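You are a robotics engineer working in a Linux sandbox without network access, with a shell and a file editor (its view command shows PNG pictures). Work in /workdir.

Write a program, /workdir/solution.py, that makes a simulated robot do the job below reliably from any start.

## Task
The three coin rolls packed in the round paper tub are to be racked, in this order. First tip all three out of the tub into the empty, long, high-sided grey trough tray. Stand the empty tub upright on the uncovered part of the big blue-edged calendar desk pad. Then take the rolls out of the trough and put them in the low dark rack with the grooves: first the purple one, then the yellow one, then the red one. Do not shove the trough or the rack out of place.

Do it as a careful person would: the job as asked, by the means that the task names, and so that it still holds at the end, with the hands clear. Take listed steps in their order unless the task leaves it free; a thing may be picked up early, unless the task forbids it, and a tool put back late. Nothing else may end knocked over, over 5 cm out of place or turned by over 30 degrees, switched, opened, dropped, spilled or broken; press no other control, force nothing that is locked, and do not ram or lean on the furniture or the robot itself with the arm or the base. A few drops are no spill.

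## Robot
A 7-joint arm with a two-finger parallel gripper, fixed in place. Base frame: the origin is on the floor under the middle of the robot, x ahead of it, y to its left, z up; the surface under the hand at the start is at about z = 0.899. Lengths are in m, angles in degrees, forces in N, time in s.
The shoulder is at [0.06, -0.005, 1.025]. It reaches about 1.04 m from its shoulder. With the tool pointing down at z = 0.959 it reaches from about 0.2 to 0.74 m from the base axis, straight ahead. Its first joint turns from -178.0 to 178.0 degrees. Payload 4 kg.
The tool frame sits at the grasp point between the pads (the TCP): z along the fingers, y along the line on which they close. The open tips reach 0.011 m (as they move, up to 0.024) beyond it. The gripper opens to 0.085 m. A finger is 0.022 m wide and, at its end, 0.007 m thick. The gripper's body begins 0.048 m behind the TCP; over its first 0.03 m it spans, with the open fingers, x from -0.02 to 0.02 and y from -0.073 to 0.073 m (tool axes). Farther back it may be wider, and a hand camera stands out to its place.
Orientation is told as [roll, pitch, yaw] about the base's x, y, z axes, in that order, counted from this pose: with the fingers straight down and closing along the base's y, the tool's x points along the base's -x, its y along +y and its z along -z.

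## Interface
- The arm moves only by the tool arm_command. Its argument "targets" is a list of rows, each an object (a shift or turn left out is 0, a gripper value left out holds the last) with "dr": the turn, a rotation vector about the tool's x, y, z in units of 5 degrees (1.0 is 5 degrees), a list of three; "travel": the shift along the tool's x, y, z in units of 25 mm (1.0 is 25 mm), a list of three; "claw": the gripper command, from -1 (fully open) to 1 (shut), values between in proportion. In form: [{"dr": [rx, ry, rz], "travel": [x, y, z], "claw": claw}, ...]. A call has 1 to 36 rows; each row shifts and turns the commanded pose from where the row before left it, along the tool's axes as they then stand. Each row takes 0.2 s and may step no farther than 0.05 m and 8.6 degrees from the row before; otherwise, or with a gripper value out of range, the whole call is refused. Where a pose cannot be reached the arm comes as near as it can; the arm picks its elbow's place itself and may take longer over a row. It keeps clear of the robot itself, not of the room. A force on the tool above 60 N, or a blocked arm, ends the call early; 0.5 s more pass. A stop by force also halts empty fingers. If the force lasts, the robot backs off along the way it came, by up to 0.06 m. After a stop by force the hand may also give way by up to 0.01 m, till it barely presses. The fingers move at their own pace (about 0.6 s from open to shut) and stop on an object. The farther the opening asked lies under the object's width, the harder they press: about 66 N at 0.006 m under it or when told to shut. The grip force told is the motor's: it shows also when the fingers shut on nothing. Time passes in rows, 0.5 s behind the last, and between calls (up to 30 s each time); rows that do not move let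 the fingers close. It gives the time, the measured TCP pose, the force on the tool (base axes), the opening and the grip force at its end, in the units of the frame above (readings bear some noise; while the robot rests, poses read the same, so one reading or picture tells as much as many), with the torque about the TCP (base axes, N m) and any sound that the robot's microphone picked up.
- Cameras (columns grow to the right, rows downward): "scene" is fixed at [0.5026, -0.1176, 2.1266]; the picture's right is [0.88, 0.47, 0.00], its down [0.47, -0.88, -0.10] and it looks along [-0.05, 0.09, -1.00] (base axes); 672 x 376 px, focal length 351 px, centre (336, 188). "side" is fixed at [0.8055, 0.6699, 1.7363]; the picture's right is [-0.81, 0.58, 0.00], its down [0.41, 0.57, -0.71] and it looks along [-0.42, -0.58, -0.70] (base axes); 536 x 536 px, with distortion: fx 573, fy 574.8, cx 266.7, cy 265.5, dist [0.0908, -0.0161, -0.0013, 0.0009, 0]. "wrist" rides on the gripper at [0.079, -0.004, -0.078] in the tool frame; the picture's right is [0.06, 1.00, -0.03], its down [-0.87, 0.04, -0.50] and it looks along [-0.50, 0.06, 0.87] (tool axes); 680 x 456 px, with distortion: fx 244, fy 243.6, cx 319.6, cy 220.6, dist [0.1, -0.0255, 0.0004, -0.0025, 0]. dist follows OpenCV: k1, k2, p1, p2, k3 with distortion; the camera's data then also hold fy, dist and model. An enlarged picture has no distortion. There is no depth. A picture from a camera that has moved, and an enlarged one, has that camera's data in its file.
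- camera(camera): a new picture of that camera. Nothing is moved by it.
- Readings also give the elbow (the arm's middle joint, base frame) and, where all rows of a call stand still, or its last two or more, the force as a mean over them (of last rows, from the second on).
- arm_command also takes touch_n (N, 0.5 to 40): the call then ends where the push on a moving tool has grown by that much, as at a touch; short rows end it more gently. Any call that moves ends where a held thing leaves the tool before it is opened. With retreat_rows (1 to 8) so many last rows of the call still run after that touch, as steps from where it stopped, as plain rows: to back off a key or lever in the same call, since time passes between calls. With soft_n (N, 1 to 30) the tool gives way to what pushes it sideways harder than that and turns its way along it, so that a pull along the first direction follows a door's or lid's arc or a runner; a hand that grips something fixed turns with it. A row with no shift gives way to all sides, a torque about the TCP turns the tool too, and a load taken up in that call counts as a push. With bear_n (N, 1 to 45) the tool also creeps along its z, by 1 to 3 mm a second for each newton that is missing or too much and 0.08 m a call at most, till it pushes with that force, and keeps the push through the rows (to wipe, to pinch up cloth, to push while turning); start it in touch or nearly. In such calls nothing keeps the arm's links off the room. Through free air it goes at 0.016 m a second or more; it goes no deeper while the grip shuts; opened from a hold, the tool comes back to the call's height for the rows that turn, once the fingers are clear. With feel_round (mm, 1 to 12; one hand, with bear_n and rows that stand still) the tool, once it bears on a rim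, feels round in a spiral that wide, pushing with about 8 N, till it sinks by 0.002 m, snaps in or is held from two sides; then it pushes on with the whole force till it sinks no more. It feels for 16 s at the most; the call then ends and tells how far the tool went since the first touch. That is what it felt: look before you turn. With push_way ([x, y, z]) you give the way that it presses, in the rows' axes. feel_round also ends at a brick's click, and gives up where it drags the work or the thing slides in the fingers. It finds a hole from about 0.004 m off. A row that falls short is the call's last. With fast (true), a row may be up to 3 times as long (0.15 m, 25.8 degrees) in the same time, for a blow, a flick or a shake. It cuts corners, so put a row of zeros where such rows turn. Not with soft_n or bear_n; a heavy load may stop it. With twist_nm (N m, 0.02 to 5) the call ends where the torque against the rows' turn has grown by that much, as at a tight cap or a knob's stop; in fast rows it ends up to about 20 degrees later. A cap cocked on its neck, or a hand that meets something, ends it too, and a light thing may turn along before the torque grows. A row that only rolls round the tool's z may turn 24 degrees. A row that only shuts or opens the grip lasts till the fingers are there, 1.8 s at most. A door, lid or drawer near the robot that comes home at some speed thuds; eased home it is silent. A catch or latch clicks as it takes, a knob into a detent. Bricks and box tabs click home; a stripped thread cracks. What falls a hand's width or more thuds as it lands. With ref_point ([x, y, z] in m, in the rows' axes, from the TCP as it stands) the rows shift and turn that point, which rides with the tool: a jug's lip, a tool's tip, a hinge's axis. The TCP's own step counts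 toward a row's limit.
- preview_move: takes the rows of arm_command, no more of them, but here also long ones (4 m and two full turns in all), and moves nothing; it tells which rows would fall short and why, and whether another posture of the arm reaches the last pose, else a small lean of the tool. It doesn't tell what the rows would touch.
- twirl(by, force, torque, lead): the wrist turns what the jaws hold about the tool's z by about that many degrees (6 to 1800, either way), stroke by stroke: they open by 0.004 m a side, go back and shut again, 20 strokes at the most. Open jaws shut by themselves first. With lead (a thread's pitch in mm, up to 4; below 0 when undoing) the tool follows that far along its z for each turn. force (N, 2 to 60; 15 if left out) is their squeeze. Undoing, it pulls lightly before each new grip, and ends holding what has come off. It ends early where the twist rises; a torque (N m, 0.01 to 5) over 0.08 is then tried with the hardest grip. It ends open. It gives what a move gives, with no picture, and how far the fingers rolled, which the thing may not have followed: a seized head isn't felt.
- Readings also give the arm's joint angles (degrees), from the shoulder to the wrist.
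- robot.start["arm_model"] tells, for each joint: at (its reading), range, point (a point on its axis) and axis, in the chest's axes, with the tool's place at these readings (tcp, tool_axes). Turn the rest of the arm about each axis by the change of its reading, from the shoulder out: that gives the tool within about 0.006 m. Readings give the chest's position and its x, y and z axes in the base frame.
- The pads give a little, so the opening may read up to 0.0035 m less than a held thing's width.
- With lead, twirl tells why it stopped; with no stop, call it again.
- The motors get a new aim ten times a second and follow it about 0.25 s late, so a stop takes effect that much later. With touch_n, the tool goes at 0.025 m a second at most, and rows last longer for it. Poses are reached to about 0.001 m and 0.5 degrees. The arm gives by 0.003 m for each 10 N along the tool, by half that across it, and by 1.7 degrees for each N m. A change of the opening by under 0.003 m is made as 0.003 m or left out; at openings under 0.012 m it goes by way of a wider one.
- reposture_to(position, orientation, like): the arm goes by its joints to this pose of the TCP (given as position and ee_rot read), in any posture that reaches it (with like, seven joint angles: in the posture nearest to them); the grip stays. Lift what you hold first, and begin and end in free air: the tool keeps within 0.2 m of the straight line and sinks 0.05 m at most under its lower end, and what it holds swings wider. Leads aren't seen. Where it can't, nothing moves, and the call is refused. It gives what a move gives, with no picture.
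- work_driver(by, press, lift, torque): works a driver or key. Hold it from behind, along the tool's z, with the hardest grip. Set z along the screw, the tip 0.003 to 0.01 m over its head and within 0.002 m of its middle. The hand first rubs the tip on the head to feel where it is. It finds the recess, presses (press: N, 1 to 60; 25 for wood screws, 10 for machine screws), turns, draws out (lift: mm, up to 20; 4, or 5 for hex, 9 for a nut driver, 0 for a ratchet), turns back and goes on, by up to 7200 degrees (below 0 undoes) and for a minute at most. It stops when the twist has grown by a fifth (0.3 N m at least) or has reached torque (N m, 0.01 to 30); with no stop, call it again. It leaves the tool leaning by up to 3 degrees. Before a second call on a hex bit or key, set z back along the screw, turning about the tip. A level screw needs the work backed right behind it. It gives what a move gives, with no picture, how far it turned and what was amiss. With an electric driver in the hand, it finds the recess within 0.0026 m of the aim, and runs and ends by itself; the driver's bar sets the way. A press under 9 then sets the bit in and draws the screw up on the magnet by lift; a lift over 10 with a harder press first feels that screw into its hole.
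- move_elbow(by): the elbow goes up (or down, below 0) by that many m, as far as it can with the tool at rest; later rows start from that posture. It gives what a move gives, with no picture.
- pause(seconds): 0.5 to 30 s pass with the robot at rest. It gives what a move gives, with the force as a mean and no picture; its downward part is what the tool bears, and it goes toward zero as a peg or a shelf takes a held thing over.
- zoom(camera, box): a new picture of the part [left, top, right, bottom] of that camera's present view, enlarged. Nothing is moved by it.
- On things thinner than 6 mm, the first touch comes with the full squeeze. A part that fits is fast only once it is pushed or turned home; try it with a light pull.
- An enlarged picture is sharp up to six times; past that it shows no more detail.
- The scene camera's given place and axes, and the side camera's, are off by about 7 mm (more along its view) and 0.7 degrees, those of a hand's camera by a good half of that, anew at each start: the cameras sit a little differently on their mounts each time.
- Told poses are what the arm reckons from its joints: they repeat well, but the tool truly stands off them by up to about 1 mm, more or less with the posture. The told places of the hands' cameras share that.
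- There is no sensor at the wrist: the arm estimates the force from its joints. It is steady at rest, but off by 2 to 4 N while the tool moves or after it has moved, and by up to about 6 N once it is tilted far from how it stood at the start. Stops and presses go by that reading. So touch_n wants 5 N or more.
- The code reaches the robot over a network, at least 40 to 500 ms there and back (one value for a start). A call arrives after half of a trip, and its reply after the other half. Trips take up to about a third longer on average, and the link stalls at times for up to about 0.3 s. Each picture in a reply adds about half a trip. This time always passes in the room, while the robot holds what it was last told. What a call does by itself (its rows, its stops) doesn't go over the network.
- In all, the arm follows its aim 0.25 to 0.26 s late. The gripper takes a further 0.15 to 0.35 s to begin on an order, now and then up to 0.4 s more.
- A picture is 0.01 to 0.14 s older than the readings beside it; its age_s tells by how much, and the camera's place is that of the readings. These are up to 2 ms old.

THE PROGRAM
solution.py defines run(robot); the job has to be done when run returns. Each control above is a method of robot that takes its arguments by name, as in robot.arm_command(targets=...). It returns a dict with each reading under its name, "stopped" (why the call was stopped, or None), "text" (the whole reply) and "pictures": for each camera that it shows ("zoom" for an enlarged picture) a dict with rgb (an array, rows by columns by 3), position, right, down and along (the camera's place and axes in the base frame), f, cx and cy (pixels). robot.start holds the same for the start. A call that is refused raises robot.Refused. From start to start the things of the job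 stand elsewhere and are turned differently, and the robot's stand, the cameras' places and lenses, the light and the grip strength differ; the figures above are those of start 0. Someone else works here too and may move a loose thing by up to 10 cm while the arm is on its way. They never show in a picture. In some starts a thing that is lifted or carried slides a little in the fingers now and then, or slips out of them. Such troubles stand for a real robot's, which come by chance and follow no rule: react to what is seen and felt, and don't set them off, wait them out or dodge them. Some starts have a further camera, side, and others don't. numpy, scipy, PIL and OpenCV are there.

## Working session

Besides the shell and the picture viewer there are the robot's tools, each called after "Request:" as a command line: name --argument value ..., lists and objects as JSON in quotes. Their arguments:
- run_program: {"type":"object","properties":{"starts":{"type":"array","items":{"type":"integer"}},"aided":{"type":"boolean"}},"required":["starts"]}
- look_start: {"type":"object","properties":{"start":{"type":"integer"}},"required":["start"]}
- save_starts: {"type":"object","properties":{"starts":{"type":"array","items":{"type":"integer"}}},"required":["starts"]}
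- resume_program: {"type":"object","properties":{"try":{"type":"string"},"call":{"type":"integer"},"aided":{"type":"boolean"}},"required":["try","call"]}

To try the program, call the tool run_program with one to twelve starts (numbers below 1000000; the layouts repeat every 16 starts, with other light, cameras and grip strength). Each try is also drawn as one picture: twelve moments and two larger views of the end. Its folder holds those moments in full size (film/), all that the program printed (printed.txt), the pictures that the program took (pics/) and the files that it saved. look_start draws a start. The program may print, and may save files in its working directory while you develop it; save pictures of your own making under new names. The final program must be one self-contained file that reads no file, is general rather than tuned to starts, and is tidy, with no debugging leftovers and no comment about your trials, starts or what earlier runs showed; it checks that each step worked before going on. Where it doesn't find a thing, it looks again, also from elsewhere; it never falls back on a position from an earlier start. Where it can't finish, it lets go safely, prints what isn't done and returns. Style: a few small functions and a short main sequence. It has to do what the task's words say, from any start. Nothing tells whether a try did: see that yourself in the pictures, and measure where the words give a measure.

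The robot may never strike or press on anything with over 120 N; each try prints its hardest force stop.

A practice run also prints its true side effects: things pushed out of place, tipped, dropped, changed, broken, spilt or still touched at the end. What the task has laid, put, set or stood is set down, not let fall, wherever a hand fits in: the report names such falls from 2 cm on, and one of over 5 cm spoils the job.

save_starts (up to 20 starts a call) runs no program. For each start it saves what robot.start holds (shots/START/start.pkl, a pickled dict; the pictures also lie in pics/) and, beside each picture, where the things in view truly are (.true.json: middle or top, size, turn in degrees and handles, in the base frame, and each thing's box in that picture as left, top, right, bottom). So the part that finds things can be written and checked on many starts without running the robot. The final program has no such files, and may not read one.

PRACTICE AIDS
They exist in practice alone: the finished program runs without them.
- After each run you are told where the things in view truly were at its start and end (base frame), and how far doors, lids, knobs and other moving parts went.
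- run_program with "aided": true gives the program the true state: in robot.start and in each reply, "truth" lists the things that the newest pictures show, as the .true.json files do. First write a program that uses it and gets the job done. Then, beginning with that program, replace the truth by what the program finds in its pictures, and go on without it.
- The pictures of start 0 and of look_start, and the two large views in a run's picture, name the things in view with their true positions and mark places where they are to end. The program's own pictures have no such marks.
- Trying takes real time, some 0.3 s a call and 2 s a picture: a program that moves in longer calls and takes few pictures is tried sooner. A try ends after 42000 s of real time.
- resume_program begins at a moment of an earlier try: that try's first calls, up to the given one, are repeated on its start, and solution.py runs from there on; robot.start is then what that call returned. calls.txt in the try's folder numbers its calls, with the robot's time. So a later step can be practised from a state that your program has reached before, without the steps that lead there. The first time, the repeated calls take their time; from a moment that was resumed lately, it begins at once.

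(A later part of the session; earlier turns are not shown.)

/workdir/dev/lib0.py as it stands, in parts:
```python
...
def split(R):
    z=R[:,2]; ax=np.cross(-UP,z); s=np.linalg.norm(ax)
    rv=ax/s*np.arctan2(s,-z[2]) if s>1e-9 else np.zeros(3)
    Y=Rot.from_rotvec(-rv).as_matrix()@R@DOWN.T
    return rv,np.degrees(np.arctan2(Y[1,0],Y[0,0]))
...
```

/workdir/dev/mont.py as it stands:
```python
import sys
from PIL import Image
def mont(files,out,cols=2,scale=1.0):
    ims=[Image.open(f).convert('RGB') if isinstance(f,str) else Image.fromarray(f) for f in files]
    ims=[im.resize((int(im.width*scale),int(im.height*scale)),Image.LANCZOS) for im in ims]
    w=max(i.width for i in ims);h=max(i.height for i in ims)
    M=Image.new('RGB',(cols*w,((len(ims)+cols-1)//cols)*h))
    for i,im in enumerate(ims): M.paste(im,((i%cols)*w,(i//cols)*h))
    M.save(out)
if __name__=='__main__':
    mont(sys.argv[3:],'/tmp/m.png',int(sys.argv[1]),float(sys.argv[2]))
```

Request:
run_program --starts '[200,201,202,203,204,205,206,207,208,209,210,211]'

```text
start 200: the program ran to its end; ended at 273 s after 177 calls; force stops 0; side effects: none; picture: runs/044_start200/film.png
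truly, at the start (base frame, m): paper tub middle [0.5, 0.171, 0.942], turned -106.0 degrees; narrow tray middle [0.415, -0.055, 0.932], turned -168.0 degrees; desk pad top [0.49, 0.354, 0.91], turned -89.0 degrees; two euro coin roll middle [0.514, 0.167, 0.924], turned 74.0 degrees; coin roll tray middle [0.384, -0.404, 0.916], turned -68.0 degrees; one euro coin roll middle [0.488, 0.175, 0.923], turned 74.0 degrees; five cent coin roll middle [0.499, 0.172, 0.942], turned -106.0 degrees
truly, at the end (base frame, m): paper tub middle [0.487, 0.378, 0.945], turned -128.0 degrees; narrow tray middle [0.415, -0.055, 0.932], turned -168.0 degrees; desk pad top [0.49, 0.354, 0.91], turned -89.0 degrees; two euro coin roll middle [0.377, -0.388, 0.925], turned 22.0 degrees; coin roll tray middle [0.384, -0.404, 0.916], turned -68.0 degrees; one euro coin roll middle [0.392, -0.422, 0.923], turned 22.0 degrees; five cent coin roll middle [0.363, -0.348, 0.922], turned -158.0 degrees; plus key middle [0.6, -0.236, 0.927], slid to -0.0 (shut 0.0, open 0.002); ten euro banknote middle [0.632, -0.303, 0.912], its own corners [[0.57, -0.339, 0.911], [0.697, -0.334, 0.911], [0.694, -0.267, 0.911], [0.568, -0.272, 0.911]], 100% lying open; equals key middle [0.599, -0.208, 0.927], slid to -0.0 (shut 0.0, open 0.002); minus key middle [0.626, -0.236, 0.927], slid to -0.0 (shut 0.0, open 0.002); receipt pad middle [0.67, -0.533, 0.91], turned -46.0 degrees; comma key middle [0.599, -0.18, 0.927], slid to -0.0 (shut 0.0, open 0.002); three key middle [0.625, -0.208, 0.927], slid to -0.0 (shut 0.0, open 0.002); times key middle [0.652, -0.236, 0.927], slid to -0.0 (shut 0.0, open 0.002); zero key middle [0.599, -0.152, 0.927], slid to -0.0 (shut 0.0, open 0.002)
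truly, parts that move: pay out key slides from 0 (shut) to 2 (open) mm: -0 at the start, -0 to -0 on the way, -0 at the end; plus five key slides from 0 (shut) to 2 (open) mm: -0 at the start, -0 to -0 on the way, -0 at the end; ok key slides from 0 (shut) to 2 (open) mm: -0 at the start, -0 to -0 on the way, -0 at the end; plus ten key slides from 0 (shut) to 2 (open) mm: -0 at the start, -0 to -0 on the way, -0 at the end; zero key slides from 0 (shut) to 2 (open) mm: -0 at the start, -0 to -0 on the way, -0 at the end; comma key slides from 0 (shut) to 2 (open) mm: -0 at the start, -0 to -0 on the way, -0 at the end; equals key slides from 0 (shut) to 2 (open) mm: -0 at the start, -0 to -0 on the way, -0 at the end; one key slides from 0 (shut) to 2 (open) mm: -0 at the start, -0 to -0 on the way, -0 at the end

start 201: the program ran to its end; ended at 239 s after 178 calls; force stops 0; side effects: none; picture: runs/044_start201/film.png
truly, at the start (base frame, m): paper tub middle [0.492, 0.175, 0.927], turned -78.0 degrees; narrow tray middle [0.493, -0.052, 0.917], turned 12.0 degrees; desk pad top [0.478, 0.354, 0.895], turned -83.0 degrees; two euro coin roll middle [0.506, 0.178, 0.909], turned 102.0 degrees; coin roll tray middle [0.502, -0.404, 0.901], turned 88.0 degrees; one euro coin roll middle [0.48, 0.172, 0.908], turned 102.0 degrees; five cent coin roll middle [0.491, 0.175, 0.927], turned -78.0 degrees; player card middle [0.641, -0.031, 0.94], turned -83.0 degrees; zero key middle [0.636, -0.129, 0.912], slid to -0.0 (shut 0.0, open 0.002); comma key middle [0.64, -0.157, 0.912], slid to -0.0 (shut 0.0, open 0.002); equals key middle [0.643, -0.184, 0.912], slid to -0.0 (shut 0.0, open 0.002); one key middle [0.662, -0.125, 0.912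], slid to -0.0 (shut 0.0, open 0.002); player card middle [0.676, -0.027, 0.94], turned -83.0 degrees; plus key middle [0.647, -0.212, 0.912], slid to -0.0 (shut 0.0, open 0.002); two key middle [0.665, -0.153, 0.912], slid to -0.0 (shut 0.0, open 0.002); three key middle [0.669, -0.181, 0.912], slid to -0.0 (shut 0.0, open 0.002)
truly, at the end (base frame, m): paper tub middle [0.493, 0.348, 0.93], turned -129.0 degrees; narrow tray middle [0.494, -0.052, 0.917], turned 12.0 degrees; desk pad top [0.478, 0.354, 0.895], turned -83.0 degrees; two euro coin roll middle [0.501, -0.384, 0.91], turned 178.0 degrees; coin roll tray middle [0.502, -0.399, 0.901], turned 88.0 degrees; one euro coin roll middle [0.503, -0.345, 0.909], turned -1.0 degrees; five cent coin roll middle [0.501, -0.456, 0.908], turned 178.0 degrees; plus key middle [0.647, -0.212, 0.912], slid to -0.0 (shut 0.0, open 0.002); ten euro banknote middle [0.692, -0.284, 0.897], its own corners [[0.634, -0.326, 0.897], [0.76, -0.308, 0.897], [0.75, -0.241, 0.897], [0.624, -0.26, 0.897]], 100% lying open; equals key middle [0.643, -0.184, 0.912], slid to -0.0 (shut 0.0, open 0.002); minus key middle [0.673, -0.209, 0.912], slid to -0.0 (shut 0.0, open 0.002); comma key middle [0.64, -0.157, 0.912], slid to -0.0 (shut 0.0, open 0.002); three key middle [0.669, -0.181, 0.912], slid to -0.0 (shut 0.0, open 0.002); times key middle [0.698, -0.205, 0.912], slid to -0.0 (shut 0.0, open 0.002); receipt pad middle [0.693, -0.599, 0.895], turned -89.0 degrees; two key middle [0.665, -0.153, 0.912], slid to -0.0 (shut 0.0, open 0.002)
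truly, parts that move: zero key slides from 0 (shut) to 2 (open) mm: -0 at the start, -0 to -0 on the way, -0 at the end; comma key slides from 0 (shut) to 2 (open) mm: -0 at the start, -0 to -0 on the way, -0 at the end; equals key slides from 0 (shut) to 2 (open) mm: -0 at the start, -0 to -0 on the way, -0 at the end; one key slides from 0 (shut) to 2 (open) mm: -0 at the start, -0 to -0 on the way, -0 at the end; plus key slides from 0 (shut) to 2 (open) mm: -0 at the start, -0 to -0 on the way, -0 at the end; two key slides from 0 (shut) to 2 (open) mm: -0 at the start, -0 to -0 on the way, -0 at the end; three key slides from 0 (shut) to 2 (open) mm: -0 at the start, -0 to -0 on the way, -0 at the end; pay out key slides from 0 (shut) to 2 (open) mm: -0 at the start, -0 to -0 on the way, -0 at the end

start 202: the program ran to its end; ended at 267 s after 180 calls; force stops 0; side effects: none; picture: runs/044_start202/film.png
truly, at the start (base frame, m): paper tub middle [0.452, 0.166, 0.943], turned -73.0 degrees; narrow tray middle [0.393, -0.018, 0.933], turned 100.0 degrees; desk pad top [0.446, 0.344, 0.912], turned -85.0 degrees; two euro coin roll middle [0.465, 0.17, 0.925], turned 107.0 degrees; coin roll tray middle [0.486, -0.384, 0.918], turned -81.0 degrees; one euro coin roll middle [0.438, 0.161, 0.924], turned 107.0 degrees; five cent coin roll middle [0.45, 0.165, 0.943], turned -73.0 degrees; pay out key middle [0.599, 0.123, 0.942], slid to -0.0 (shut 0.0, open 0.002); desk pad middle [0.47, 0.522, 0.91], turned -85.0 degrees; plus five key middle [0.637, 0.127, 0.942], slid to -0.0 (shut 0.0, open 0.002); mug middle [0.318, 0.597, 0.953], turned 134.0 degrees; ok key middle [0.604, 0.071, 0.942], slid to -0.0 (shut 0.0,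 open 0.002); plus ten key middle [0.642, 0.075, 0.942], slid to -0.0 (shut 0.0, open 0.002); tally sheet middle [0.287, 0.601, 0.912], its own corners [[0.226, 0.669, 0.912], [0.243, 0.522, 0.912], [0.347, 0.533, 0.912], [0.331, 0.68, 0.912]], 100% lying open
truly, at the end (base frame, m): paper tub middle [0.468, 0.367, 0.946], turned -122.0 degrees; narrow tray middle [0.393, -0.021, 0.933], turned 100.0 degrees; desk pad top [0.446, 0.344, 0.912], turned -85.0 degrees; two euro coin roll middle [0.483, -0.365, 0.926], turned 9.0 degrees; coin roll tray middle [0.486, -0.384, 0.918], turned -81.0 degrees; one euro coin roll middle [0.491, -0.401, 0.925], turned 9.0 degrees; five cent coin roll middle [0.478, -0.335, 0.923], turned -171.0 degrees; ten euro banknote middle [0.642, -0.3, 0.913], its own corners [[0.583, -0.34, 0.913], [0.709, -0.325, 0.913], [0.701, -0.259, 0.913], [0.575, -0.274, 0.913]], 100% lying open; plus key middle [0.615, -0.232, 0.928], slid to -0.0 (shut 0.0, open 0.002); equals key middle [0.612, -0.205, 0.928], slid to -0.0 (shut 0.0, open 0.002); minus key middle [0.641, -0.229, 0.928], slid to -0.0 (shut 0.0, open 0.002); comma key middle [0.609, -0.177, 0.928], slid to -0.0 (shut 0.0, open 0.002); three key middle [0.638, -0.202, 0.928], slid to -0.0 (shut 0.0, open 0.002); times key middle [0.667, -0.226, 0.928], slid to -0.0 (shut 0.0, open 0.002); two key middle [0.635, -0.174, 0.928], slid to -0.0 (shut 0.0, open 0.002); zero key middle [0.605, -0.149, 0.928], slid to -0.0 (shut 0.0, open 0.002)
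truly, parts that move: pay out key slides from 0 (shut) to 2 (open) mm: -0 at the start, -0 to -0 on the way, -0 at the end; plus five key slides from 0 (shut) to 2 (open) mm: -0 at the start, -0 to -0 on the way, -0 at the end; ok key slides from 0 (shut) to 2 (open) mm: -0 at the start, -0 to -0 on the way, -0 at the end; plus ten key slides from 0 (shut) to 2 (open) mm: -0 at the start, -0 to -0 on the way, -0 at the end; zero key slides from 0 (shut) to 2 (open) mm: -0 at the start, -0 to -0 on the way, -0 at the end; comma key slides from 0 (shut) to 2 (open) mm: -0 at the start, -0 to -0 on the way, -0 at the end; one key slides from 0 (shut) to 2 (open) mm: -0 at the start, -0 to -0 on the way, -0 at the end; plus key slides from 0 (shut) to 2 (open) mm: -0 at the start, -0 to -0 on the way, -0 at the end

start 203: the program ran to its end; ended at 375 s after 278 calls; force stops 0; side effects: none; picture: runs/044_start203/film.png
truly, at the start (base frame, m): paper tub middle [0.509, 0.095, 0.942], turned -101.0 degrees; narrow tray middle [0.469, -0.127, 0.932], turned -10.0 degrees; desk pad top [0.526, 0.286, 0.911], turned -95.0 degrees; two euro coin roll middle [0.523, 0.093, 0.925], turned 79.0 degrees; coin roll tray middle [0.368, -0.459, 0.917], turned -51.0 degrees; one euro coin roll middle [0.496, 0.098, 0.923], turned 79.0 degrees; five cent coin roll middle [0.507, 0.096, 0.943], turned -101.0 degrees; pay out key middle [0.639, 0.042, 0.941], slid to -0.0 (shut 0.0, open 0.002); ok key middle [0.634, -0.01, 0.941], slid to -0.0 (shut 0.0, open 0.002); player card middle [0.608, -0.124, 0.956], turned -95.0 degrees; plus five key middle [0.677, 0.039, 0.941], slid to -0.0 (shut 0.0, open 0.002); plus ten key middle [0.672, -0.013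, 0.941], slid to -0.0 (shut 0.0, open 0.002); player card middle [0.644, -0.127, 0.956], turned -95.0 degrees
truly, at the end (base frame, m): paper tub middle [0.553, 0.301, 0.946], turned -126.0 degrees; narrow tray middle [0.469, -0.126, 0.932], turned -10.0 degrees; desk pad top [0.526, 0.286, 0.911], turned -95.0 degrees; two euro coin roll middle [0.353, -0.443, 0.925], turned -141.0 degrees; coin roll tray middle [0.368, -0.459, 0.917], turned -51.0 degrees; one euro coin roll middle [0.38, -0.473, 0.924], turned 39.0 degrees; five cent coin roll middle [0.333, -0.414, 0.923], turned -142.0 degrees; plus key middle [0.584, -0.304, 0.927], slid to -0.0 (shut 0.0, open 0.002); ten euro banknote middle [0.607, -0.382, 0.913], its own corners [[0.542, -0.412, 0.912], [0.668, -0.419, 0.912], [0.672, -0.352, 0.912], [0.545, -0.345, 0.912]], 100% lying open; equals key middle [0.586, -0.276, 0.927], slid to -0.0 (shut 0.0, open 0.002); minus key middle [0.61, -0.306, 0.927], slid to -0.0 (shut 0.0, open 0.002); comma key middle [0.588, -0.248, 0.927], slid to -0.0 (shut 0.0, open 0.002); three key middle [0.612, -0.278, 0.927], slid to -0.0 (shut 0.0, open 0.002); times key middle [0.636, -0.307, 0.927], slid to -0.0 (shut 0.0, open 0.002); two key middle [0.614, -0.25, 0.927], slid to -0.0 (shut 0.0, open 0.002); six key middle [0.638, -0.279, 0.927], slid to -0.0 (shut 0.0, open 0.002)
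truly, parts that move: pay out key slides from 0 (shut) to 2 (open) mm: -0 at the start, -0 to -0 on the way, -0 at the end; ok key slides from 0 (shut) to 2 (open) mm: -0 at the start, -0 to -0 on the way, -0 at the end; plus five key slides from 0 (shut) to 2 (open) mm: -0 at the start, -0 to -0 on the way, -0 at the end; plus ten key slides from 0 (shut) to 2 (open) mm: -0 at the start, -0 to -0 on the way, -0 at the end; zero key slides from 0 (shut) to 2 (open) mm: -0 at the start, -0 to -0 on the way, -0 at the end; comma key slides from 0 (shut) to 2 (open) mm: -0 at the start, -0 to -0 on the way, -0 at the end; one key slides from 0 (shut) to 2 (open) mm: -0 at the start, -0 to -0 on the way, -0 at the end; equals key slides from 0 (shut) to 2 (open) mm: -0 at the start, -0 to -0 on the way, -0 at the end

start 204: the program ran to its end; ended at 339 s after 211 calls; force stops 0; side effects: none; picture: runs/044_start204/film.png
truly, at the start (base frame, m): paper tub middle [0.495, 0.182, 0.935], turned -68.0 degrees; narrow tray middle [0.42, -0.083, 0.925], turned 91.0 degrees; desk pad top [0.482, 0.368, 0.903], turned -86.0 degrees; two euro coin roll middle [0.508, 0.189, 0.917], turned 112.0 degrees; coin roll tray middle [0.503, -0.555, 0.909], turned -75.0 degrees; one euro coin roll middle [0.479, 0.176, 0.916], turned 108.0 degrees; five cent coin roll middle [0.493, 0.172, 0.937], turned 129.0 degrees; plus key middle [0.624, -0.216, 0.92], slid to -0.0 (shut 0.0, open 0.002); equals key middle [0.622, -0.188, 0.92], slid to -0.0 (shut 0.0, open 0.002); comma key middle [0.62, -0.16, 0.92], slid to -0.0 (shut 0.0, open 0.002); zero key middle [0.618, -0.132, 0.92], slid to -0.0 (shut 0.0, open 0.002); minus key middle [0.65,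 -0.214, 0.92], slid to -0.0 (shut 0.0, open 0.002); three key middle [0.648, -0.186, 0.92], slid to -0.0 (shut 0.0, open 0.002); two key middle [0.646, -0.158, 0.92], slid to -0.0 (shut 0.0, open 0.002); one key middle [0.644, -0.13, 0.92], slid to -0.0 (shut 0.0, open 0.002); ten euro banknote middle [0.66, -0.281, 0.905], its own corners [[0.6, -0.32, 0.904], [0.727, -0.308, 0.904], [0.72, -0.242, 0.904], [0.594, -0.253, 0.904]], 100% lying open
truly, at the end (base frame, m): paper tub middle [0.489, 0.395, 0.938], turned -138.0 degrees; narrow tray middle [0.419, -0.089, 0.925], turned 91.0 degrees; desk pad top [0.482, 0.368, 0.903], turned -86.0 degrees; two euro coin roll middle [0.498, -0.535, 0.918], turned 15.0 degrees; coin roll tray middle [0.503, -0.555, 0.909], turned -75.0 degrees; one euro coin roll middle [0.493, -0.503, 0.916], turned -165.0 degrees; five cent coin roll middle [0.482, -0.465, 0.915], turned 15.0 degrees; receipt pad middle [0.686, -0.547, 0.903], turned -62.0 degrees; bell button middle [0.668, -0.697, 0.96], slid to -0.0 (shut 0.0, open 0.005); desk bell middle [0.668, -0.697, 0.926], turned -86.0 degrees; ten euro banknote middle [0.66, -0.281, 0.905], its own corners [[0.6, -0.32, 0.904], [0.727, -0.308, 0.904], [0.72, -0.242, 0.904], [0.594, -0.253, 0.904]], 100% lying open; rubber stamp middle [0.806, -0.583, 0.939], turned -78.0 degrees; ink pad middle [0.798, -0.699, 0.908], turned -86.0 degrees; plus key middle [0.624, -0.216, 0.92], slid to -0.0 (shut 0.0, open 0.002); minus key middle [0.65, -0.214, 0.92], slid to -0.0 (shut 0.0, open 0.002); banknote tray middle [0.733, -0.276, 0.907], turned -86.0 degrees
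truly, parts that move: plus key slides from 0 (shut) to 2 (open) mm: -0 at the start, -0 to -0 on the way, -0 at the end; equals key slides from 0 (shut) to 2 (open) mm: -0 at the start, -0 to -0 on the way, -0 at the end; comma key slides from 0 (shut) to 2 (open) mm: -0 at the start, -0 to -0 on the way, -0 at the end; zero key slides from 0 (shut) to 2 (open) mm: -0 at the start, -0 to -0 on the way, -0 at the end; minus key slides from 0 (shut) to 2 (open) mm: -0 at the start, -0 to -0 on the way, -0 at the end; three key slides from 0 (shut) to 2 (open) mm: -0 at the start, -0 to -0 on the way, -0 at the end; two key slides from 0 (shut) to 2 (open) mm: -0 at the start, -0 to -0 on the way, -0 at the end; one key slides from 0 (shut) to 2 (open) mm: -0 at the start, -0 to -0 on the way, -0 at the end

start 205: the program ran to its end; ended at 318 s after 180 calls; force stops 0; side effects: none; picture: runs/044_start205/film.png
truly, at the start (base frame, m): paper tub middle [0.447, 0.193, 0.931], turned -99.0 degrees; narrow tray middle [0.439, -0.038, 0.921], turned 1.0 degrees; desk pad top [0.442, 0.385, 0.899], turned -87.0 degrees; two euro coin roll middle [0.466, 0.191, 0.914], turned -99.0 degrees; coin roll tray middle [0.444, -0.43, 0.905], turned 80.0 degrees; one euro coin roll middle [0.43, 0.196, 0.912], turned 77.0 degrees; five cent coin roll middle [0.446, 0.193, 0.928], turned -101.0 degrees; player card middle [0.581, -0.009, 0.944], turned -87.0 degrees; ok key middle [0.591, 0.108, 0.93], slid to -0.0 (shut 0.0, open 0.002); pay out key middle [0.588, 0.16, 0.93], slid to -0.0 (shut 0.0, open 0.002); player card middle [0.617, -0.007, 0.944], turned -87.0 degrees; plus ten key middle [0.629, 0.11, 0.93], slid to -0.0 (shut 0.0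, open 0.002); plus five key middle [0.626, 0.162, 0.93], slid to -0.0 (shut 0.0, open 0.002); player card middle [0.653, -0.005, 0.944], turned -87.0 degrees; zero key middle [0.576, -0.116, 0.916], slid to -0.0 (shut 0.0, open 0.002); card rack middle [0.651, -0.005, 0.909], turned -87.0 degrees
truly, at the end (base frame, m): paper tub middle [0.439, 0.391, 0.934], turned -116.0 degrees; narrow tray middle [0.439, -0.039, 0.921], turned 1.0 degrees; desk pad top [0.442, 0.385, 0.899], turned -87.0 degrees; two euro coin roll middle [0.449, -0.411, 0.914], turned 170.0 degrees; coin roll tray middle [0.444, -0.43, 0.905], turned 80.0 degrees; one euro coin roll middle [0.442, -0.445, 0.913], turned -10.0 degrees; five cent coin roll middle [0.459, -0.34, 0.911], turned 170.0 degrees; ten euro banknote middle [0.616, -0.264, 0.901], its own corners [[0.556, -0.303, 0.901], [0.683, -0.292, 0.901], [0.677, -0.226, 0.901], [0.55, -0.236, 0.901]], 100% lying open; plus key middle [0.581, -0.199, 0.916], slid to -0.0 (shut 0.0, open 0.002); receipt pad middle [0.663, -0.516, 0.899], turned -103.0 degrees; minus key middle [0.607, -0.198, 0.916], slid to -0.0 (shut 0.0, open 0.002); equals key middle [0.579, -0.171, 0.916], slid to -0.0 (shut 0.0, open 0.002); three key middle [0.605, -0.17, 0.916], slid to -0.0 (shut 0.0, open 0.002); times key middle [0.632, -0.196, 0.916], slid to -0.0 (shut 0.0, open 0.002); bell button middle [0.621, -0.681, 0.956], slid to -0.0 (shut 0.0, open 0.005); comma key middle [0.577, -0.144, 0.916], slid to -0.0 (shut 0.0, open 0.002)
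truly, parts that move: ok key slides from 0 (shut) to 2 (open) mm: -0 at the start, -0 to -0 on the way, -0 at the end; pay out key slides from 0 (shut) to 2 (open) mm: -0 at the start, -0 to -0 on the way, -0 at the end; plus ten key slides from 0 (shut) to 2 (open) mm: -0 at the start, -0 to -0 on the way, -0 at the end; plus five key slides from 0 (shut) to 2 (open) mm: -0 at the start, -0 to -0 on the way, -0 at the end; zero key slides from 0 (shut) to 2 (open) mm: -0 at the start, -0 to -0 on the way, -0 at the end; comma key slides from 0 (shut) to 2 (open) mm: -0 at the start, -0 to -0 on the way, -0 at the end; one key slides from 0 (shut) to 2 (open) mm: -0 at the start, -0 to -0 on the way, -0 at the end; equals key slides from 0 (shut) to 2 (open) mm: -0 at the start, -0 to -0 on the way, -0 at the end

start 206: the program ran to its end; ended at 243 s after 180 calls; force stops 0; side effects: none; picture: runs/044_start206/film.png
truly, at the start (base frame, m): paper tub middle [0.499, 0.083, 0.934], turned -85.0 degrees; narrow tray middle [0.394, -0.066, 0.924], turned 65.0 degrees; desk pad top [0.506, 0.265, 0.902], turned -96.0 degrees; two euro coin roll middle [0.513, 0.084, 0.916], turned 95.0 degrees; coin roll tray middle [0.321, -0.401, 0.908], turned 91.0 degrees; one euro coin roll middle [0.485, 0.081, 0.915], turned 95.0 degrees; five cent coin roll middle [0.497, 0.082, 0.934], turned -85.0 degrees; mug middle [0.43, 0.538, 0.944], turned 123.0 degrees
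truly, at the end (base frame, m): paper tub middle [0.518, 0.281, 0.937], turned -137.0 degrees; narrow tray middle [0.393, -0.068, 0.924], turned 65.0 degrees; desk pad top [0.506, 0.265, 0.902], turned -96.0 degrees; two euro coin roll middle [0.321, -0.381, 0.917], turned 1.0 degrees; coin roll tray middle [0.321, -0.401, 0.908], turned 91.0 degrees; one euro coin roll middle [0.32, -0.42, 0.915], turned 1.0 degrees; five cent coin roll middle [0.322, -0.339, 0.914], turned -179.0 degrees; plus key middle [0.549, -0.335, 0.919], slid to -0.0 (shut 0.0, open 0.002); equals key middle [0.552, -0.307, 0.919], slid to -0.0 (shut 0.0, open 0.002); comma key middle [0.555, -0.279, 0.919], slid to -0.0 (shut 0.0, open 0.002); ten euro banknote middle [0.574, -0.405, 0.904], its own corners [[0.508, -0.433, 0.904], [0.635, -0.443, 0.904], [0.64, -0.376, 0.904], [0.513, -0.367, 0.904]], 100% lying open; minus key middle [0.575, -0.337, 0.919], slid to -0.0 (shut 0.0, open 0.002); three key middle [0.578, -0.31, 0.919], slid to -0.0 (shut 0.0, open 0.002); zero key middle [0.557, -0.251, 0.919], slid to -0.0 (shut 0.0, open 0.002); receipt pad middle [0.501, -0.631, 0.902], turned -117.0 degrees; two key middle [0.58, -0.282, 0.919], slid to -0.0 (shut 0.0, open 0.002)
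truly, parts that move: pay out key slides from 0 (shut) to 2 (open) mm: -0 at the start, -0 to -0 on the way, -0 at the end; plus five key slides from 0 (shut) to 2 (open) mm: -0 at the start, -0 to -0 on the way, -0 at the end; ok key slides from 0 (shut) to 2 (open) mm: -0 at the start, -0 to -0 on the way, -0 at the end; plus ten key slides from 0 (shut) to 2 (open) mm: -0 at the start, -0 to -0 on the way, -0 at the end; zero key slides from 0 (shut) to 2 (open) mm: -0 at the start, -0 to -0 on the way, -0 at the end; comma key slides from 0 (shut) to 2 (open) mm: -0 at the start, -0 to -0 on the way, -0 at the end; one key slides from 0 (shut) to 2 (open) mm: -0 at the start, -0 to -0 on the way, -0 at the end; equals key slides from 0 (shut) to 2 (open) mm: -0 at the start, -0 to -0 on the way, -0 at the end

start 207: the program ran to its end; ended at 283 s after 181 calls; force stops 0; side effects: none; picture: runs/044_start207/film.png
truly, at the start (base frame, m): paper tub middle [0.546, 0.17, 0.925], turned -103.0 degrees; narrow tray middle [0.486, -0.051, 0.915], turned 3.0 degrees; desk pad top [0.55, 0.35, 0.894], turned -94.0 degrees; two euro coin roll middle [0.557, 0.168, 0.907], turned 82.0 degrees; coin roll tray middle [0.416, -0.442, 0.9], turned 109.0 degrees; one euro coin roll middle [0.53, 0.172, 0.906], turned 83.0 degrees; five cent coin roll middle [0.541, 0.172, 0.926], turned -97.0 degrees; equals key middle [0.611, -0.22, 0.91], slid to -0.0 (shut 0.0, open 0.002); comma key middle [0.613, -0.192, 0.91], slid to -0.0 (shut 0.0, open 0.002); plus key middle [0.609, -0.248, 0.91], slid to -0.0 (shut 0.0, open 0.002); zero key middle [0.615, -0.164, 0.91], slid to -0.0 (shut 0.0, open 0.002); three key middle [0.637, -0.222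, 0.91], slid to -0.0 (shut 0.0, open 0.002); two key middle [0.639, -0.194, 0.91], slid to -0.0 (shut 0.0, open 0.002); minus key middle [0.635, -0.25, 0.91], slid to -0.0 (shut 0.0, open 0.002); one key middle [0.641, -0.166, 0.91], slid to -0.0 (shut 0.0, open 0.002); player card middle [0.648, -0.043, 0.938], turned -101.0 degrees
truly, at the end (base frame, m): paper tub middle [0.559, 0.359, 0.928], turned -139.0 degrees; narrow tray middle [0.487, -0.052, 0.915], turned 3.0 degrees; desk pad top [0.55, 0.35, 0.894], turned -94.0 degrees; two euro coin roll middle [0.412, -0.426, 0.908], turned 19.0 degrees; coin roll tray middle [0.416, -0.442, 0.9], turned 109.0 degrees; one euro coin roll middle [0.421, -0.458, 0.907], turned 19.0 degrees; five cent coin roll middle [0.4, -0.396, 0.906], turned -161.0 degrees; receipt pad middle [0.634, -0.542, 0.894], turned -49.0 degrees; ten euro banknote middle [0.636, -0.317, 0.895], its own corners [[0.571, -0.348, 0.895], [0.698, -0.354, 0.895], [0.701, -0.287, 0.895], [0.574, -0.281, 0.895]], 100% lying open; plus key middle [0.609, -0.248, 0.91], slid to -0.0 (shut 0.0, open 0.002); minus key middle [0.635, -0.25, 0.91], slid to -0.0 (shut 0.0, open 0.002); equals key middle [0.611, -0.22, 0.91], slid to -0.0 (shut 0.0, open 0.002); desk bell middle [0.586, -0.731, 0.916], turned -94.0 degrees; three key middle [0.637, -0.222, 0.91], slid to -0.0 (shut 0.0, open 0.002); times key middle [0.661, -0.252, 0.91], slid to -0.0 (shut 0.0, open 0.002); comma key middle [0.613, -0.192, 0.91], slid to -0.0 (shut 0.0, open 0.002)
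truly, parts that move: equals key slides from 0 (shut) to 2 (open) mm: -0 at the start, -0 to -0 on the way, -0 at the end; comma key slides from 0 (shut) to 2 (open) mm: -0 at the start, -0 to -0 on the way, -0 at the end; plus key slides from 0 (shut) to 2 (open) mm: -0 at the start, -0 to -0 on the way, -0 at the end; zero key slides from 0 (shut) to 2 (open) mm: -0 at the start, -0 to -0 on the way, -0 at the end; three key slides from 0 (shut) to 2 (open) mm: -0 at the start, -0 to -0 on the way, -0 at the end; two key slides from 0 (shut) to 2 (open) mm: -0 at the start, -0 to -0 on the way, -0 at the end; minus key slides from 0 (shut) to 2 (open) mm: -0 at the start, -0 to -0 on the way, -0 at the end; one key slides from 0 (shut) to 2 (open) mm: -0 at the start, -0 to -0 on the way, -0 at the end

start 208: the program ran to its end; ended at 273 s after 177 calls; force stops 0; side effects: none; picture: runs/044_start208/film.png
truly, at the start (base frame, m): paper tub middle [0.472, 0.216, 0.934], turned -91.0 degrees; narrow tray middle [0.402, 0.0, 0.924], turned 16.0 degrees; desk pad top [0.463, 0.399, 0.902], turned -88.0 degrees; two euro coin roll middle [0.488, 0.218, 0.916], turned 95.0 degrees; coin roll tray middle [0.441, -0.396, 0.908], turned 87.0 degrees; one euro coin roll middle [0.457, 0.218, 0.915], turned -88.0 degrees; five cent coin roll middle [0.471, 0.216, 0.933], turned -86.0 degrees; player card middle [0.558, 0.021, 0.947], turned -99.0 degrees; player card middle [0.594, 0.015, 0.947], turned -99.0 degrees; player card middle [0.629, 0.009, 0.947], turned -99.0 degrees; zero key middle [0.582, -0.106, 0.918], slid to -0.0 (shut 0.0, open 0.002); comma key middle [0.583, -0.134, 0.918], slid to -0.0 (shut 0.0, open 0.002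); ok key middle [0.604, 0.117, 0.932], slid to -0.0 (shut 0.0, open 0.002); one key middle [0.608, -0.105, 0.918], slid to -0.0 (shut 0.0, open 0.002); equals key middle [0.584, -0.162, 0.918], slid to -0.0 (shut 0.0, open 0.002); player card middle [0.665, 0.003, 0.947], turned -99.0 degrees
truly, at the end (base frame, m): paper tub middle [0.467, 0.41, 0.937], turned -128.0 degrees; narrow tray middle [0.403, -0.002, 0.924], turned 16.0 degrees; desk pad top [0.463, 0.399, 0.902], turned -88.0 degrees; two euro coin roll middle [0.443, -0.375, 0.917], turned -2.0 degrees; coin roll tray middle [0.442, -0.397, 0.908], turned 87.0 degrees; one euro coin roll middle [0.442, -0.416, 0.915], turned 176.0 degrees; five cent coin roll middle [0.443, -0.347, 0.914], turned 177.0 degrees; ten euro banknote middle [0.619, -0.256, 0.904], its own corners [[0.557, -0.293, 0.903], [0.684, -0.285, 0.903], [0.68, -0.218, 0.903], [0.553, -0.226, 0.903]], 100% lying open; plus key middle [0.585, -0.19, 0.918], slid to -0.0 (shut 0.0, open 0.002); minus key middle [0.611, -0.189, 0.918], slid to -0.0 (shut 0.0, open 0.002); equals key middle [0.584, -0.162, 0.918], slid to -0.0 (shut 0.0, open 0.002); receipt pad middle [0.646, -0.556, 0.902], turned -103.0 degrees; three key middle [0.61, -0.161, 0.918], slid to -0.0 (shut 0.0, open 0.002); times key middle [0.637, -0.188, 0.918], slid to -0.0 (shut 0.0, open 0.002); comma key middle [0.583, -0.134, 0.918], slid to -0.0 (shut 0.0, open 0.002); bell button middle [0.612, -0.672, 0.959], slid to -0.0 (shut 0.0, open 0.005)
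truly, parts that move: zero key slides from 0 (shut) to 2 (open) mm: -0 at the start, -0 to -0 on the way, -0 at the end; comma key slides from 0 (shut) to 2 (open) mm: -0 at the start, -0 to -0 on the way, -0 at the end; ok key slides from 0 (shut) to 2 (open) mm: -0 at the start, -0 to -0 on the way, -0 at the end; one key slides from 0 (shut) to 2 (open) mm: -0 at the start, -0 to -0 on the way, -0 at the end; equals key slides from 0 (shut) to 2 (open) mm: -0 at the start, -0 to -0 on the way, -0 at the end; pay out key slides from 0 (shut) to 2 (open) mm: -0 at the start, -0 to -0 on the way, -0 at the end; plus five key slides from 0 (shut) to 2 (open) mm: -0 at the start, -0 to -0 on the way, -0 at the end; plus ten key slides from 0 (shut) to 2 (open) mm: -0 at the start, -0 to -0 on the way, -0 at the end

start 209: the program ran to its end; ended at 258 s after 177 calls; force stops 0; side effects: none; picture: runs/044_start209/film.png
truly, at the start (base frame, m): paper tub middle [0.531, 0.15, 0.933], turned -77.0 degrees; narrow tray middle [0.468, -0.068, 0.922], turned -7.0 degrees; desk pad top [0.536, 0.336, 0.901], turned -94.0 degrees; two euro coin roll middle [0.545, 0.153, 0.915], turned 103.0 degrees; coin roll tray middle [0.393, -0.59, 0.907], turned 98.0 degrees; one euro coin roll middle [0.518, 0.147, 0.914], turned 103.0 degrees; five cent coin roll middle [0.529, 0.15, 0.933], turned -77.0 degrees; player card middle [0.601, -0.083, 0.946], turned -88.0 degrees; ok key middle [0.646, 0.041, 0.931], slid to -0.0 (shut 0.0, open 0.002); player card middle [0.637, -0.082, 0.946], turned -88.0 degrees; pay out key middle [0.65, 0.092, 0.931], slid to -0.0 (shut 0.0, open 0.002); player card middle [0.673, -0.081, 0.946], turned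 -88.0 degrees; plus ten key middle [0.683, 0.038, 0.931], slid to -0.0 (shut 0.0, open 0.002); plus five key middle [0.688, 0.089, 0.931], slid to -0.0 (shut 0.0, open 0.002); zero key middle [0.599, -0.179, 0.917], slid to -0.0 (shut 0.0, open 0.002); card rack middle [0.671, -0.081, 0.911], turned -88.0 degrees
truly, at the end (base frame, m): paper tub middle [0.553, 0.345, 0.936], turned -137.0 degrees; narrow tray middle [0.467, -0.068, 0.922], turned -8.0 degrees; desk pad top [0.536, 0.336, 0.901], turned -94.0 degrees; two euro coin roll middle [0.388, -0.567, 0.915], turned 8.0 degrees; coin roll tray middle [0.393, -0.586, 0.907], turned 97.0 degrees; one euro coin roll middle [0.381, -0.496, 0.914], turned 7.0 degrees; five cent coin roll middle [0.401, -0.648, 0.913], turned -173.0 degrees; desk bell middle [0.567, -0.745, 0.923], turned -94.0 degrees; receipt pad middle [0.607, -0.565, 0.901], turned -109.0 degrees; ink pad middle [0.696, -0.765, 0.906], turned -94.0 degrees; rubber stamp middle [0.72, -0.651, 0.937], turned -86.0 degrees; ten euro banknote middle [0.619, -0.332, 0.903], its own corners [[0.554, -0.362, 0.902], [0.681, -0.368, 0.902], [0.685, -0.301, 0.902], [0.558, -0.295, 0.902]], 100% lying open; plus key middle [0.593, -0.262, 0.917], slid to -0.0 (shut 0.0, open 0.002)
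truly, parts that move: ok key slides from 0 (shut) to 2 (open) mm: -0 at the start, -0 to -0 on the way, -0 at the end; pay out key slides from 0 (shut) to 2 (open) mm: -0 at the start, -0 to -0 on the way, -0 at the end; plus ten key slides from 0 (shut) to 2 (open) mm: -0 at the start, -0 to -0 on the way, -0 at the end; plus five key slides from 0 (shut) to 2 (open) mm: -0 at the start, -0 to -0 on the way, -0 at the end; zero key slides from 0 (shut) to 2 (open) mm: -0 at the start, -0 to -0 on the way, -0 at the end; comma key slides from 0 (shut) to 2 (open) mm: -0 at the start, -0 to -0 on the way, -0 at the end; one key slides from 0 (shut) to 2 (open) mm: -0 at the start, -0 to -0 on the way, -0 at the end; equals key slides from 0 (shut) to 2 (open) mm: -0 at the start, -0 to -0 on the way, -0 at the end

start 210: the program ran to its end; ended at 273 s after 191 calls; force stops 0; side effects: none; picture: runs/044_start210/film.png
truly, at the start (base frame, m): paper tub middle [0.537, 0.134, 0.925], turned -85.0 degrees; narrow tray middle [0.483, -0.114, 0.914], turned 5.0 degrees; desk pad top [0.545, 0.324, 0.893], turned -89.0 degrees; two euro coin roll middle [0.551, 0.135, 0.907], turned 95.0 degrees; coin roll tray middle [0.496, -0.624, 0.899], turned 108.0 degrees; one euro coin roll middle [0.523, 0.132, 0.906], turned 95.0 degrees; five cent coin roll middle [0.535, 0.133, 0.925], turned -85.0 degrees; player card middle [0.63, -0.094, 0.938], turned -79.0 degrees; pay out key middle [0.679, 0.091, 0.923], slid to -0.0 (shut 0.0, open 0.002); ok key middle [0.68, 0.039, 0.923], slid to -0.0 (shut 0.0, open 0.002); player card middle [0.666, -0.087, 0.938], turned -79.0 degrees; plus five key middle [0.717, 0.091, 0.923], slid to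 -0.0 (shut 0.0, open 0.002); plus ten key middle [0.718, 0.039, 0.923], slid to -0.0 (shut 0.0, open 0.002); player card middle [0.701, -0.08, 0.938], turned -79.0 degrees
truly, at the end (base frame, m): paper tub middle [0.591, 0.341, 0.928], turned -136.0 degrees; narrow tray middle [0.483, -0.114, 0.914], turned 5.0 degrees; desk pad top [0.545, 0.324, 0.893], turned -89.0 degrees; two euro coin roll middle [0.477, -0.564, 0.907], turned 18.0 degrees; coin roll tray middle [0.494, -0.622, 0.899], turned 108.0 degrees; one euro coin roll middle [0.467, -0.532, 0.906], turned 18.0 degrees; five cent coin roll middle [0.488, -0.607, 0.905], turned -162.0 degrees; receipt pad middle [0.667, -0.597, 0.893], turned -71.0 degrees; bell button middle [0.67, -0.75, 0.95], slid to -0.0 (shut 0.0, open 0.005); desk bell middle [0.67, -0.75, 0.915], turned -89.0 degrees; rubber stamp middle [0.814, -0.644, 0.929], turned -81.0 degrees; ink pad middle [0.799, -0.759, 0.898], turned -89.0 degrees; ten euro banknote middle [0.686, -0.334, 0.895], its own corners [[0.624, -0.37, 0.894], [0.75, -0.365, 0.894], [0.748, -0.298, 0.894], [0.621, -0.303, 0.894]], 100% lying open; plus key middle [0.653, -0.267, 0.909], slid to -0.0 (shut 0.0, open 0.002); minus key middle [0.679, -0.267, 0.909], slid to -0.0 (shut 0.0, open 0.002)
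truly, parts that move: pay out key slides from 0 (shut) to 2 (open) mm: -0 at the start, -0 to -0 on the way, -0 at the end; ok key slides from 0 (shut) to 2 (open) mm: -0 at the start, -0 to -0 on the way, -0 at the end; plus five key slides from 0 (shut) to 2 (open) mm: -0 at the start, -0 to -0 on the way, -0 at the end; plus ten key slides from 0 (shut) to 2 (open) mm: -0 at the start, -0 to -0 on the way, -0 at the end; zero key slides from 0 (shut) to 2 (open) mm: -0 at the start, -0 to -0 on the way, -0 at the end; comma key slides from 0 (shut) to 2 (open) mm: -0 at the start, -0 to -0 on the way, -0 at the end; equals key slides from 0 (shut) to 2 (open) mm: -0 at the start, -0 to -0 on the way, -0 at the end; one key slides from 0 (shut) to 2 (open) mm: -0 at the start, -0 to -0 on the way, -0 at the end

start 211: the program ran to its end; ended at 246 s after 178 calls; force stops 0; side effects: none; picture: runs/044_start211/film.png
truly, at the start (base frame, m): paper tub middle [0.535, 0.14, 0.938], turned -99.0 degrees; narrow tray middle [0.482, -0.081, 0.927], turned -6.0 degrees; desk pad top [0.56, 0.327, 0.906], turned -95.0 degrees; two euro coin roll middle [0.553, 0.137, 0.92], turned 86.0 degrees; coin roll tray middle [0.416, -0.57, 0.912], turned 71.0 degrees; one euro coin roll middle [0.522, 0.142, 0.919], turned 81.0 degrees; five cent coin roll middle [0.535, 0.14, 0.937], turned -95.0 degrees; player card middle [0.626, -0.076, 0.951], turned -95.0 degrees; zero key middle [0.615, -0.188, 0.922], slid to -0.0 (shut 0.0, open 0.002); comma key middle [0.612, -0.216, 0.922], slid to -0.0 (shut 0.0, open 0.002); equals key middle [0.61, -0.244, 0.922], slid to -0.0 (shut 0.0, open 0.002); plus key middle [0.607, -0.272, 0.922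], slid to -0.0 (shut 0.0, open 0.002); one key middle [0.641, -0.19, 0.922], slid to -0.0 (shut 0.0, open 0.002); two key middle [0.638, -0.218, 0.922], slid to -0.0 (shut 0.0, open 0.002); player card middle [0.662, -0.079, 0.951], turned -95.0 degrees; three key middle [0.636, -0.246, 0.922], slid to -0.0 (shut 0.0, open 0.002)
truly, at the end (base frame, m): paper tub middle [0.554, 0.344, 0.941], turned -132.0 degrees; narrow tray middle [0.482, -0.081, 0.927], turned -6.0 degrees; desk pad top [0.56, 0.327, 0.906], turned -95.0 degrees; two euro coin roll middle [0.422, -0.548, 0.92], turned -19.0 degrees; coin roll tray middle [0.416, -0.57, 0.912], turned 71.0 degrees; one euro coin roll middle [0.434, -0.517, 0.919], turned -19.0 degrees; five cent coin roll middle [0.442, -0.487, 0.918], turned 161.0 degrees; bell button middle [0.574, -0.754, 0.963], slid to -0.0 (shut 0.0, open 0.005); receipt pad middle [0.622, -0.633, 0.906], turned -83.0 degrees; desk bell middle [0.574, -0.754, 0.928], turned -95.0 degrees; ten euro banknote middle [0.633, -0.341, 0.908], its own corners [[0.567, -0.37, 0.907], [0.694, -0.379, 0.907], [0.698, -0.312, 0.907], [0.572, -0.304, 0.907]], 100% lying open; plus key middle [0.607, -0.272, 0.922], slid to -0.0 (shut 0.0, open 0.002); rubber stamp middle [0.728, -0.663, 0.942], turned -87.0 degrees; minus key middle [0.633, -0.274, 0.922], slid to -0.0 (shut 0.0, open 0.002); ink pad middle [0.702, -0.776, 0.911], turned -95.0 degrees; equals key middle [0.61, -0.244, 0.922], slid to -0.0 (shut 0.0, open 0.002)
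truly, parts that move: zero key slides from 0 (shut) to 2 (open) mm: -0 at the start, -0 to -0 on the way, -0 at the end; comma key slides from 0 (shut) to 2 (open) mm: -0 at the start, -0 to -0 on the way, -0 at the end; equals key slides from 0 (shut) to 2 (open) mm: -0 at the start, -0 to -0 on the way, -0 at the end; plus key slides from 0 (shut) to 2 (open) mm: -0 at the start, -0 to -0 on the way, -0 at the end; one key slides from 0 (shut) to 2 (open) mm: -0 at the start, -0 to -0 on the way, -0 at the end; two key slides from 0 (shut) to 2 (open) mm: -0 at the start, -0 to -0 on the way, -0 at the end; three key slides from 0 (shut) to 2 (open) mm: -0 at the start, -0 to -0 on the way, -0 at the end; pay out key slides from 0 (shut) to 2 (open) mm: -0 at the start, -0 to -0 on the way, -0 at the end
```

```bash
cd /workdir; cat runs/044*/printed.txt; ls runs/044_start203 runs/044_start203/pics | head -100 | tr '\n' ' '; cat dev/common.py | head -40
```

```text
runs/044_start203: calls.txt film film.png pics printed.txt solution.py  runs/044_start203/pics: 000_scene.json 000_scene.png 000_side.json 000_side.png 000_wrist.json 000_wrist.png 001_scene.json 001_scene.png 008_wrist.json 008_wrist.png 016_wrist.json 016_wrist.png 023_wrist.json 023_wrist.png 024_scene.json 024_scene.png 032_wrist.json 032_wrist.png 033_scene.json 033_scene.png 040_wrist.json 040_wrist.png 049_wrist.json 049_wrist.png 057_wrist.json 057_wrist.png 062_wrist.json 062_wrist.png 063_scene.json 063_scene.png 077_wrist.json 077_wrist.png 078_scene.json 078_scene.png 085_wrist.json 085_wrist.png 092_wrist.json 092_wrist.png 101_wrist.json 101_wrist.png 120_wrist.json 120_wrist.png 129_wrist.json 129_wrist.png 148_wrist.json 148_wrist.png 157_wrist.json 157_wrist.png 176_wrist.json 176_wrist.png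 185_wrist.json 185_wrist.png 196_wrist.json 196_wrist.png 209_wrist.json 209_wrist.png 215_wrist.json 215_wrist.png 224_wrist.json 224_wrist.png 235_wrist.json 235_wrist.png 247_wrist.json 247_wrist.png 254_wrist.json 254_wrist.png 262_wrist.json 262_wrist.png 280_wrist.json 280_wrist.png 289_wrist.json 289_wrist.png 300_wrist.json 300_wrist.png 311_wrist.json 311_wrist.png import numpy as np, cv2, pickle, glob, sys
from mont import mont
def load(run): return pickle.load(open(glob.glob(f'/workdir/runs/{run}/shots.pkl')[0],'rb'))
def project(pic,P):
    A=np.array([pic['right'],pic['down'],pic['along']]); X=(np.asarray(P)-pic['position'])@A.T
    x,y=X[...,0]/X[...,2],X[...,1]/X[...,2]
    k1,k2,p1,p2,_=pic.get('dist',np.zeros(5)); r=x*x+y*y; g=1+k1*r+k2*r*r
    return np.stack([pic['f']*(x*g+2*p1*x*y+p2*(r+2*x*x))+pic['cx'],pic.get('fy',pic['f'])*(y*g+p1*(r+2*y*y)+2*p2*x*y)+pic['cy']],-1)
def mount_of(run):
    import re
    for l in open(f'/workdir/runs/{run}/log.txt'):
        if 'E calib' in l and 'array' in l:
            return np.array([float(x) for x in re.search(r'array\(\[(.*)\]\)',l)[1].split(',')])/[1e3,1e3,1e3,57,57,57]
    return np.zeros(6)
```

View /workdir/runs/044_start203/film.png

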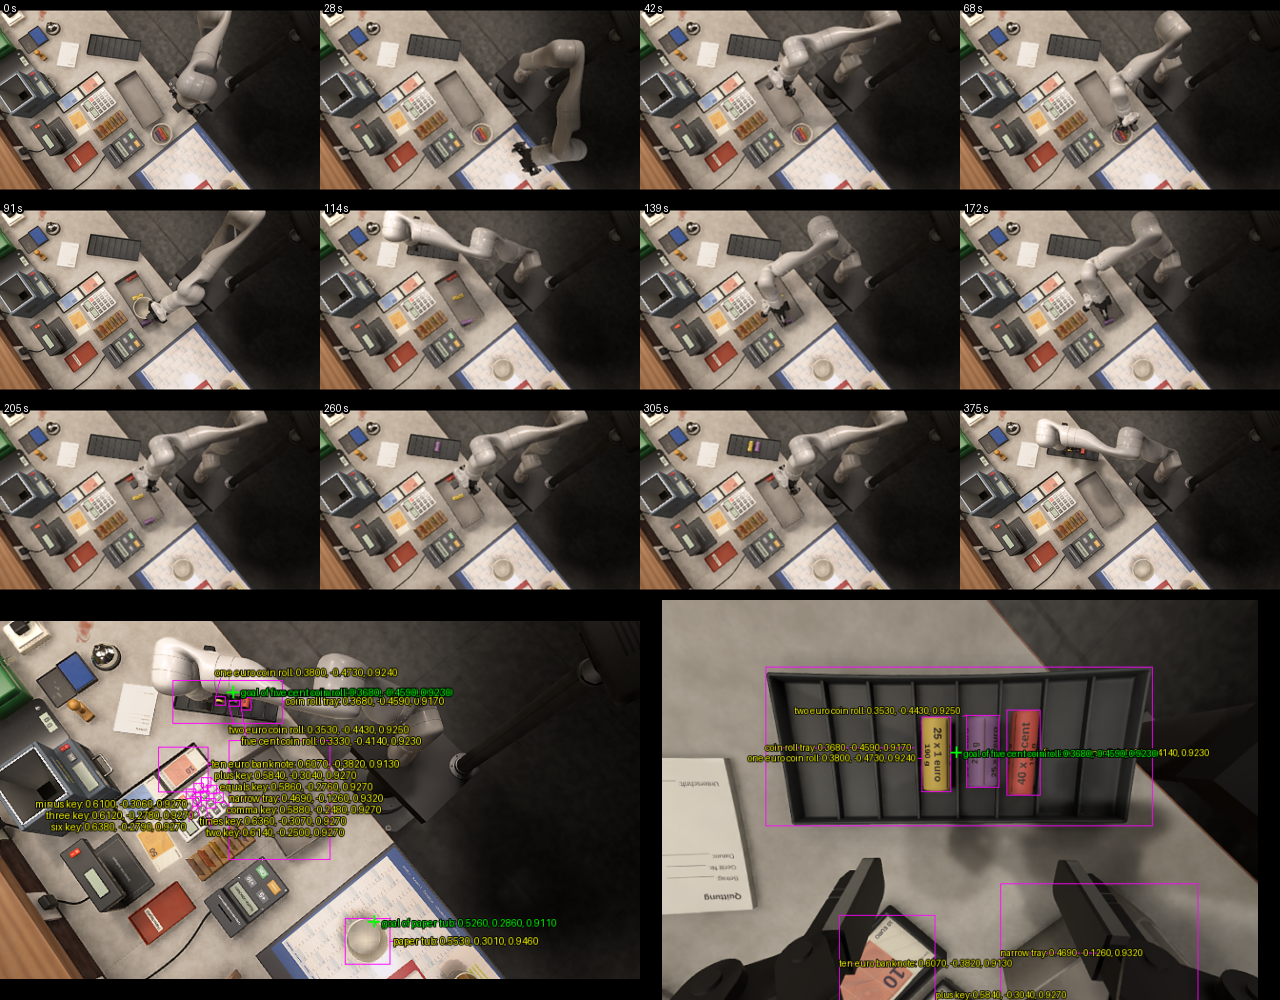

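```bash
cd /workdir; ls runs/044_start203/film; cat dev/mont.py; python - <<'E'
import glob,cv2,numpy as np
def grid(ims,cols,size):
    ims=[cv2.resize(i,size) for i in ims]
    while len(ims)%cols: ims.append(np.zeros_like(ims[0]))
    return np.vstack([np.hstack(ims[i:i+cols]) for i in range(0,len(ims),cols)])
ims=[]
for d in sorted(glob.glob('runs/044*')):
    f=cv2.imread(d+'/film.png')
    a=f[410:590,960:1280]; b=cv2.imread(sorted(glob.glob(d+'/pics/*wrist.png'))[-1])
    a=cv2.resize(a,(400,225)); cv2.putText(a,d[-3:],(5,20),0,.7,(0,255,255),2)
    ims+=[a,b]
cv2.imwrite('/tmp/m.png',grid(ims,4,(380,214)))
ims=[]
for s in (204,210):
    for p in sorted(glob.glob(f'runs/044_start{s}/pics/*wrist.png'))[-18:]:
        a=cv2.resize(cv2.imread(p),(250,168)); cv2.putText(a,f'{s} '+p.split('/')[-1][:3],(5,16),0,.5,(0,255,255),1); ims.append(a)
cv2.imwrite('/tmp/n.png',grid(ims,6,(250,168)))
E
```

```text
00_0s.png
01_28s.png
02_42s.png
03_68s.png
04_91s.png
05_114s.png
06_139s.png
07_172s.png
08_205s.png
09_260s.png
10_305s.png
11_375s.png
import sys
from PIL import Image
def mont(files,out,cols=2,scale=1.0):
    ims=[Image.open(f).convert('RGB') if isinstance(f,str) else Image.fromarray(f) for f in files]
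    ims=[im.resize((int(im.width*scale),int(im.height*scale)),Image.LANCZOS) for im in ims]
    w=max(i.width for i in ims);h=max(i.height for i in ims)
    M=Image.new('RGB',(cols*w,((len(ims)+cols-1)//cols)*h))
    for i,im in enumerate(ims): M.paste(im,((i%cols)*w,(i//cols)*h))
    M.save(out)
if __name__=='__main__':
    mont(sys.argv[3:],'/tmp/m.png',int(sys.argv[1]),float(sys.argv[2]))
```

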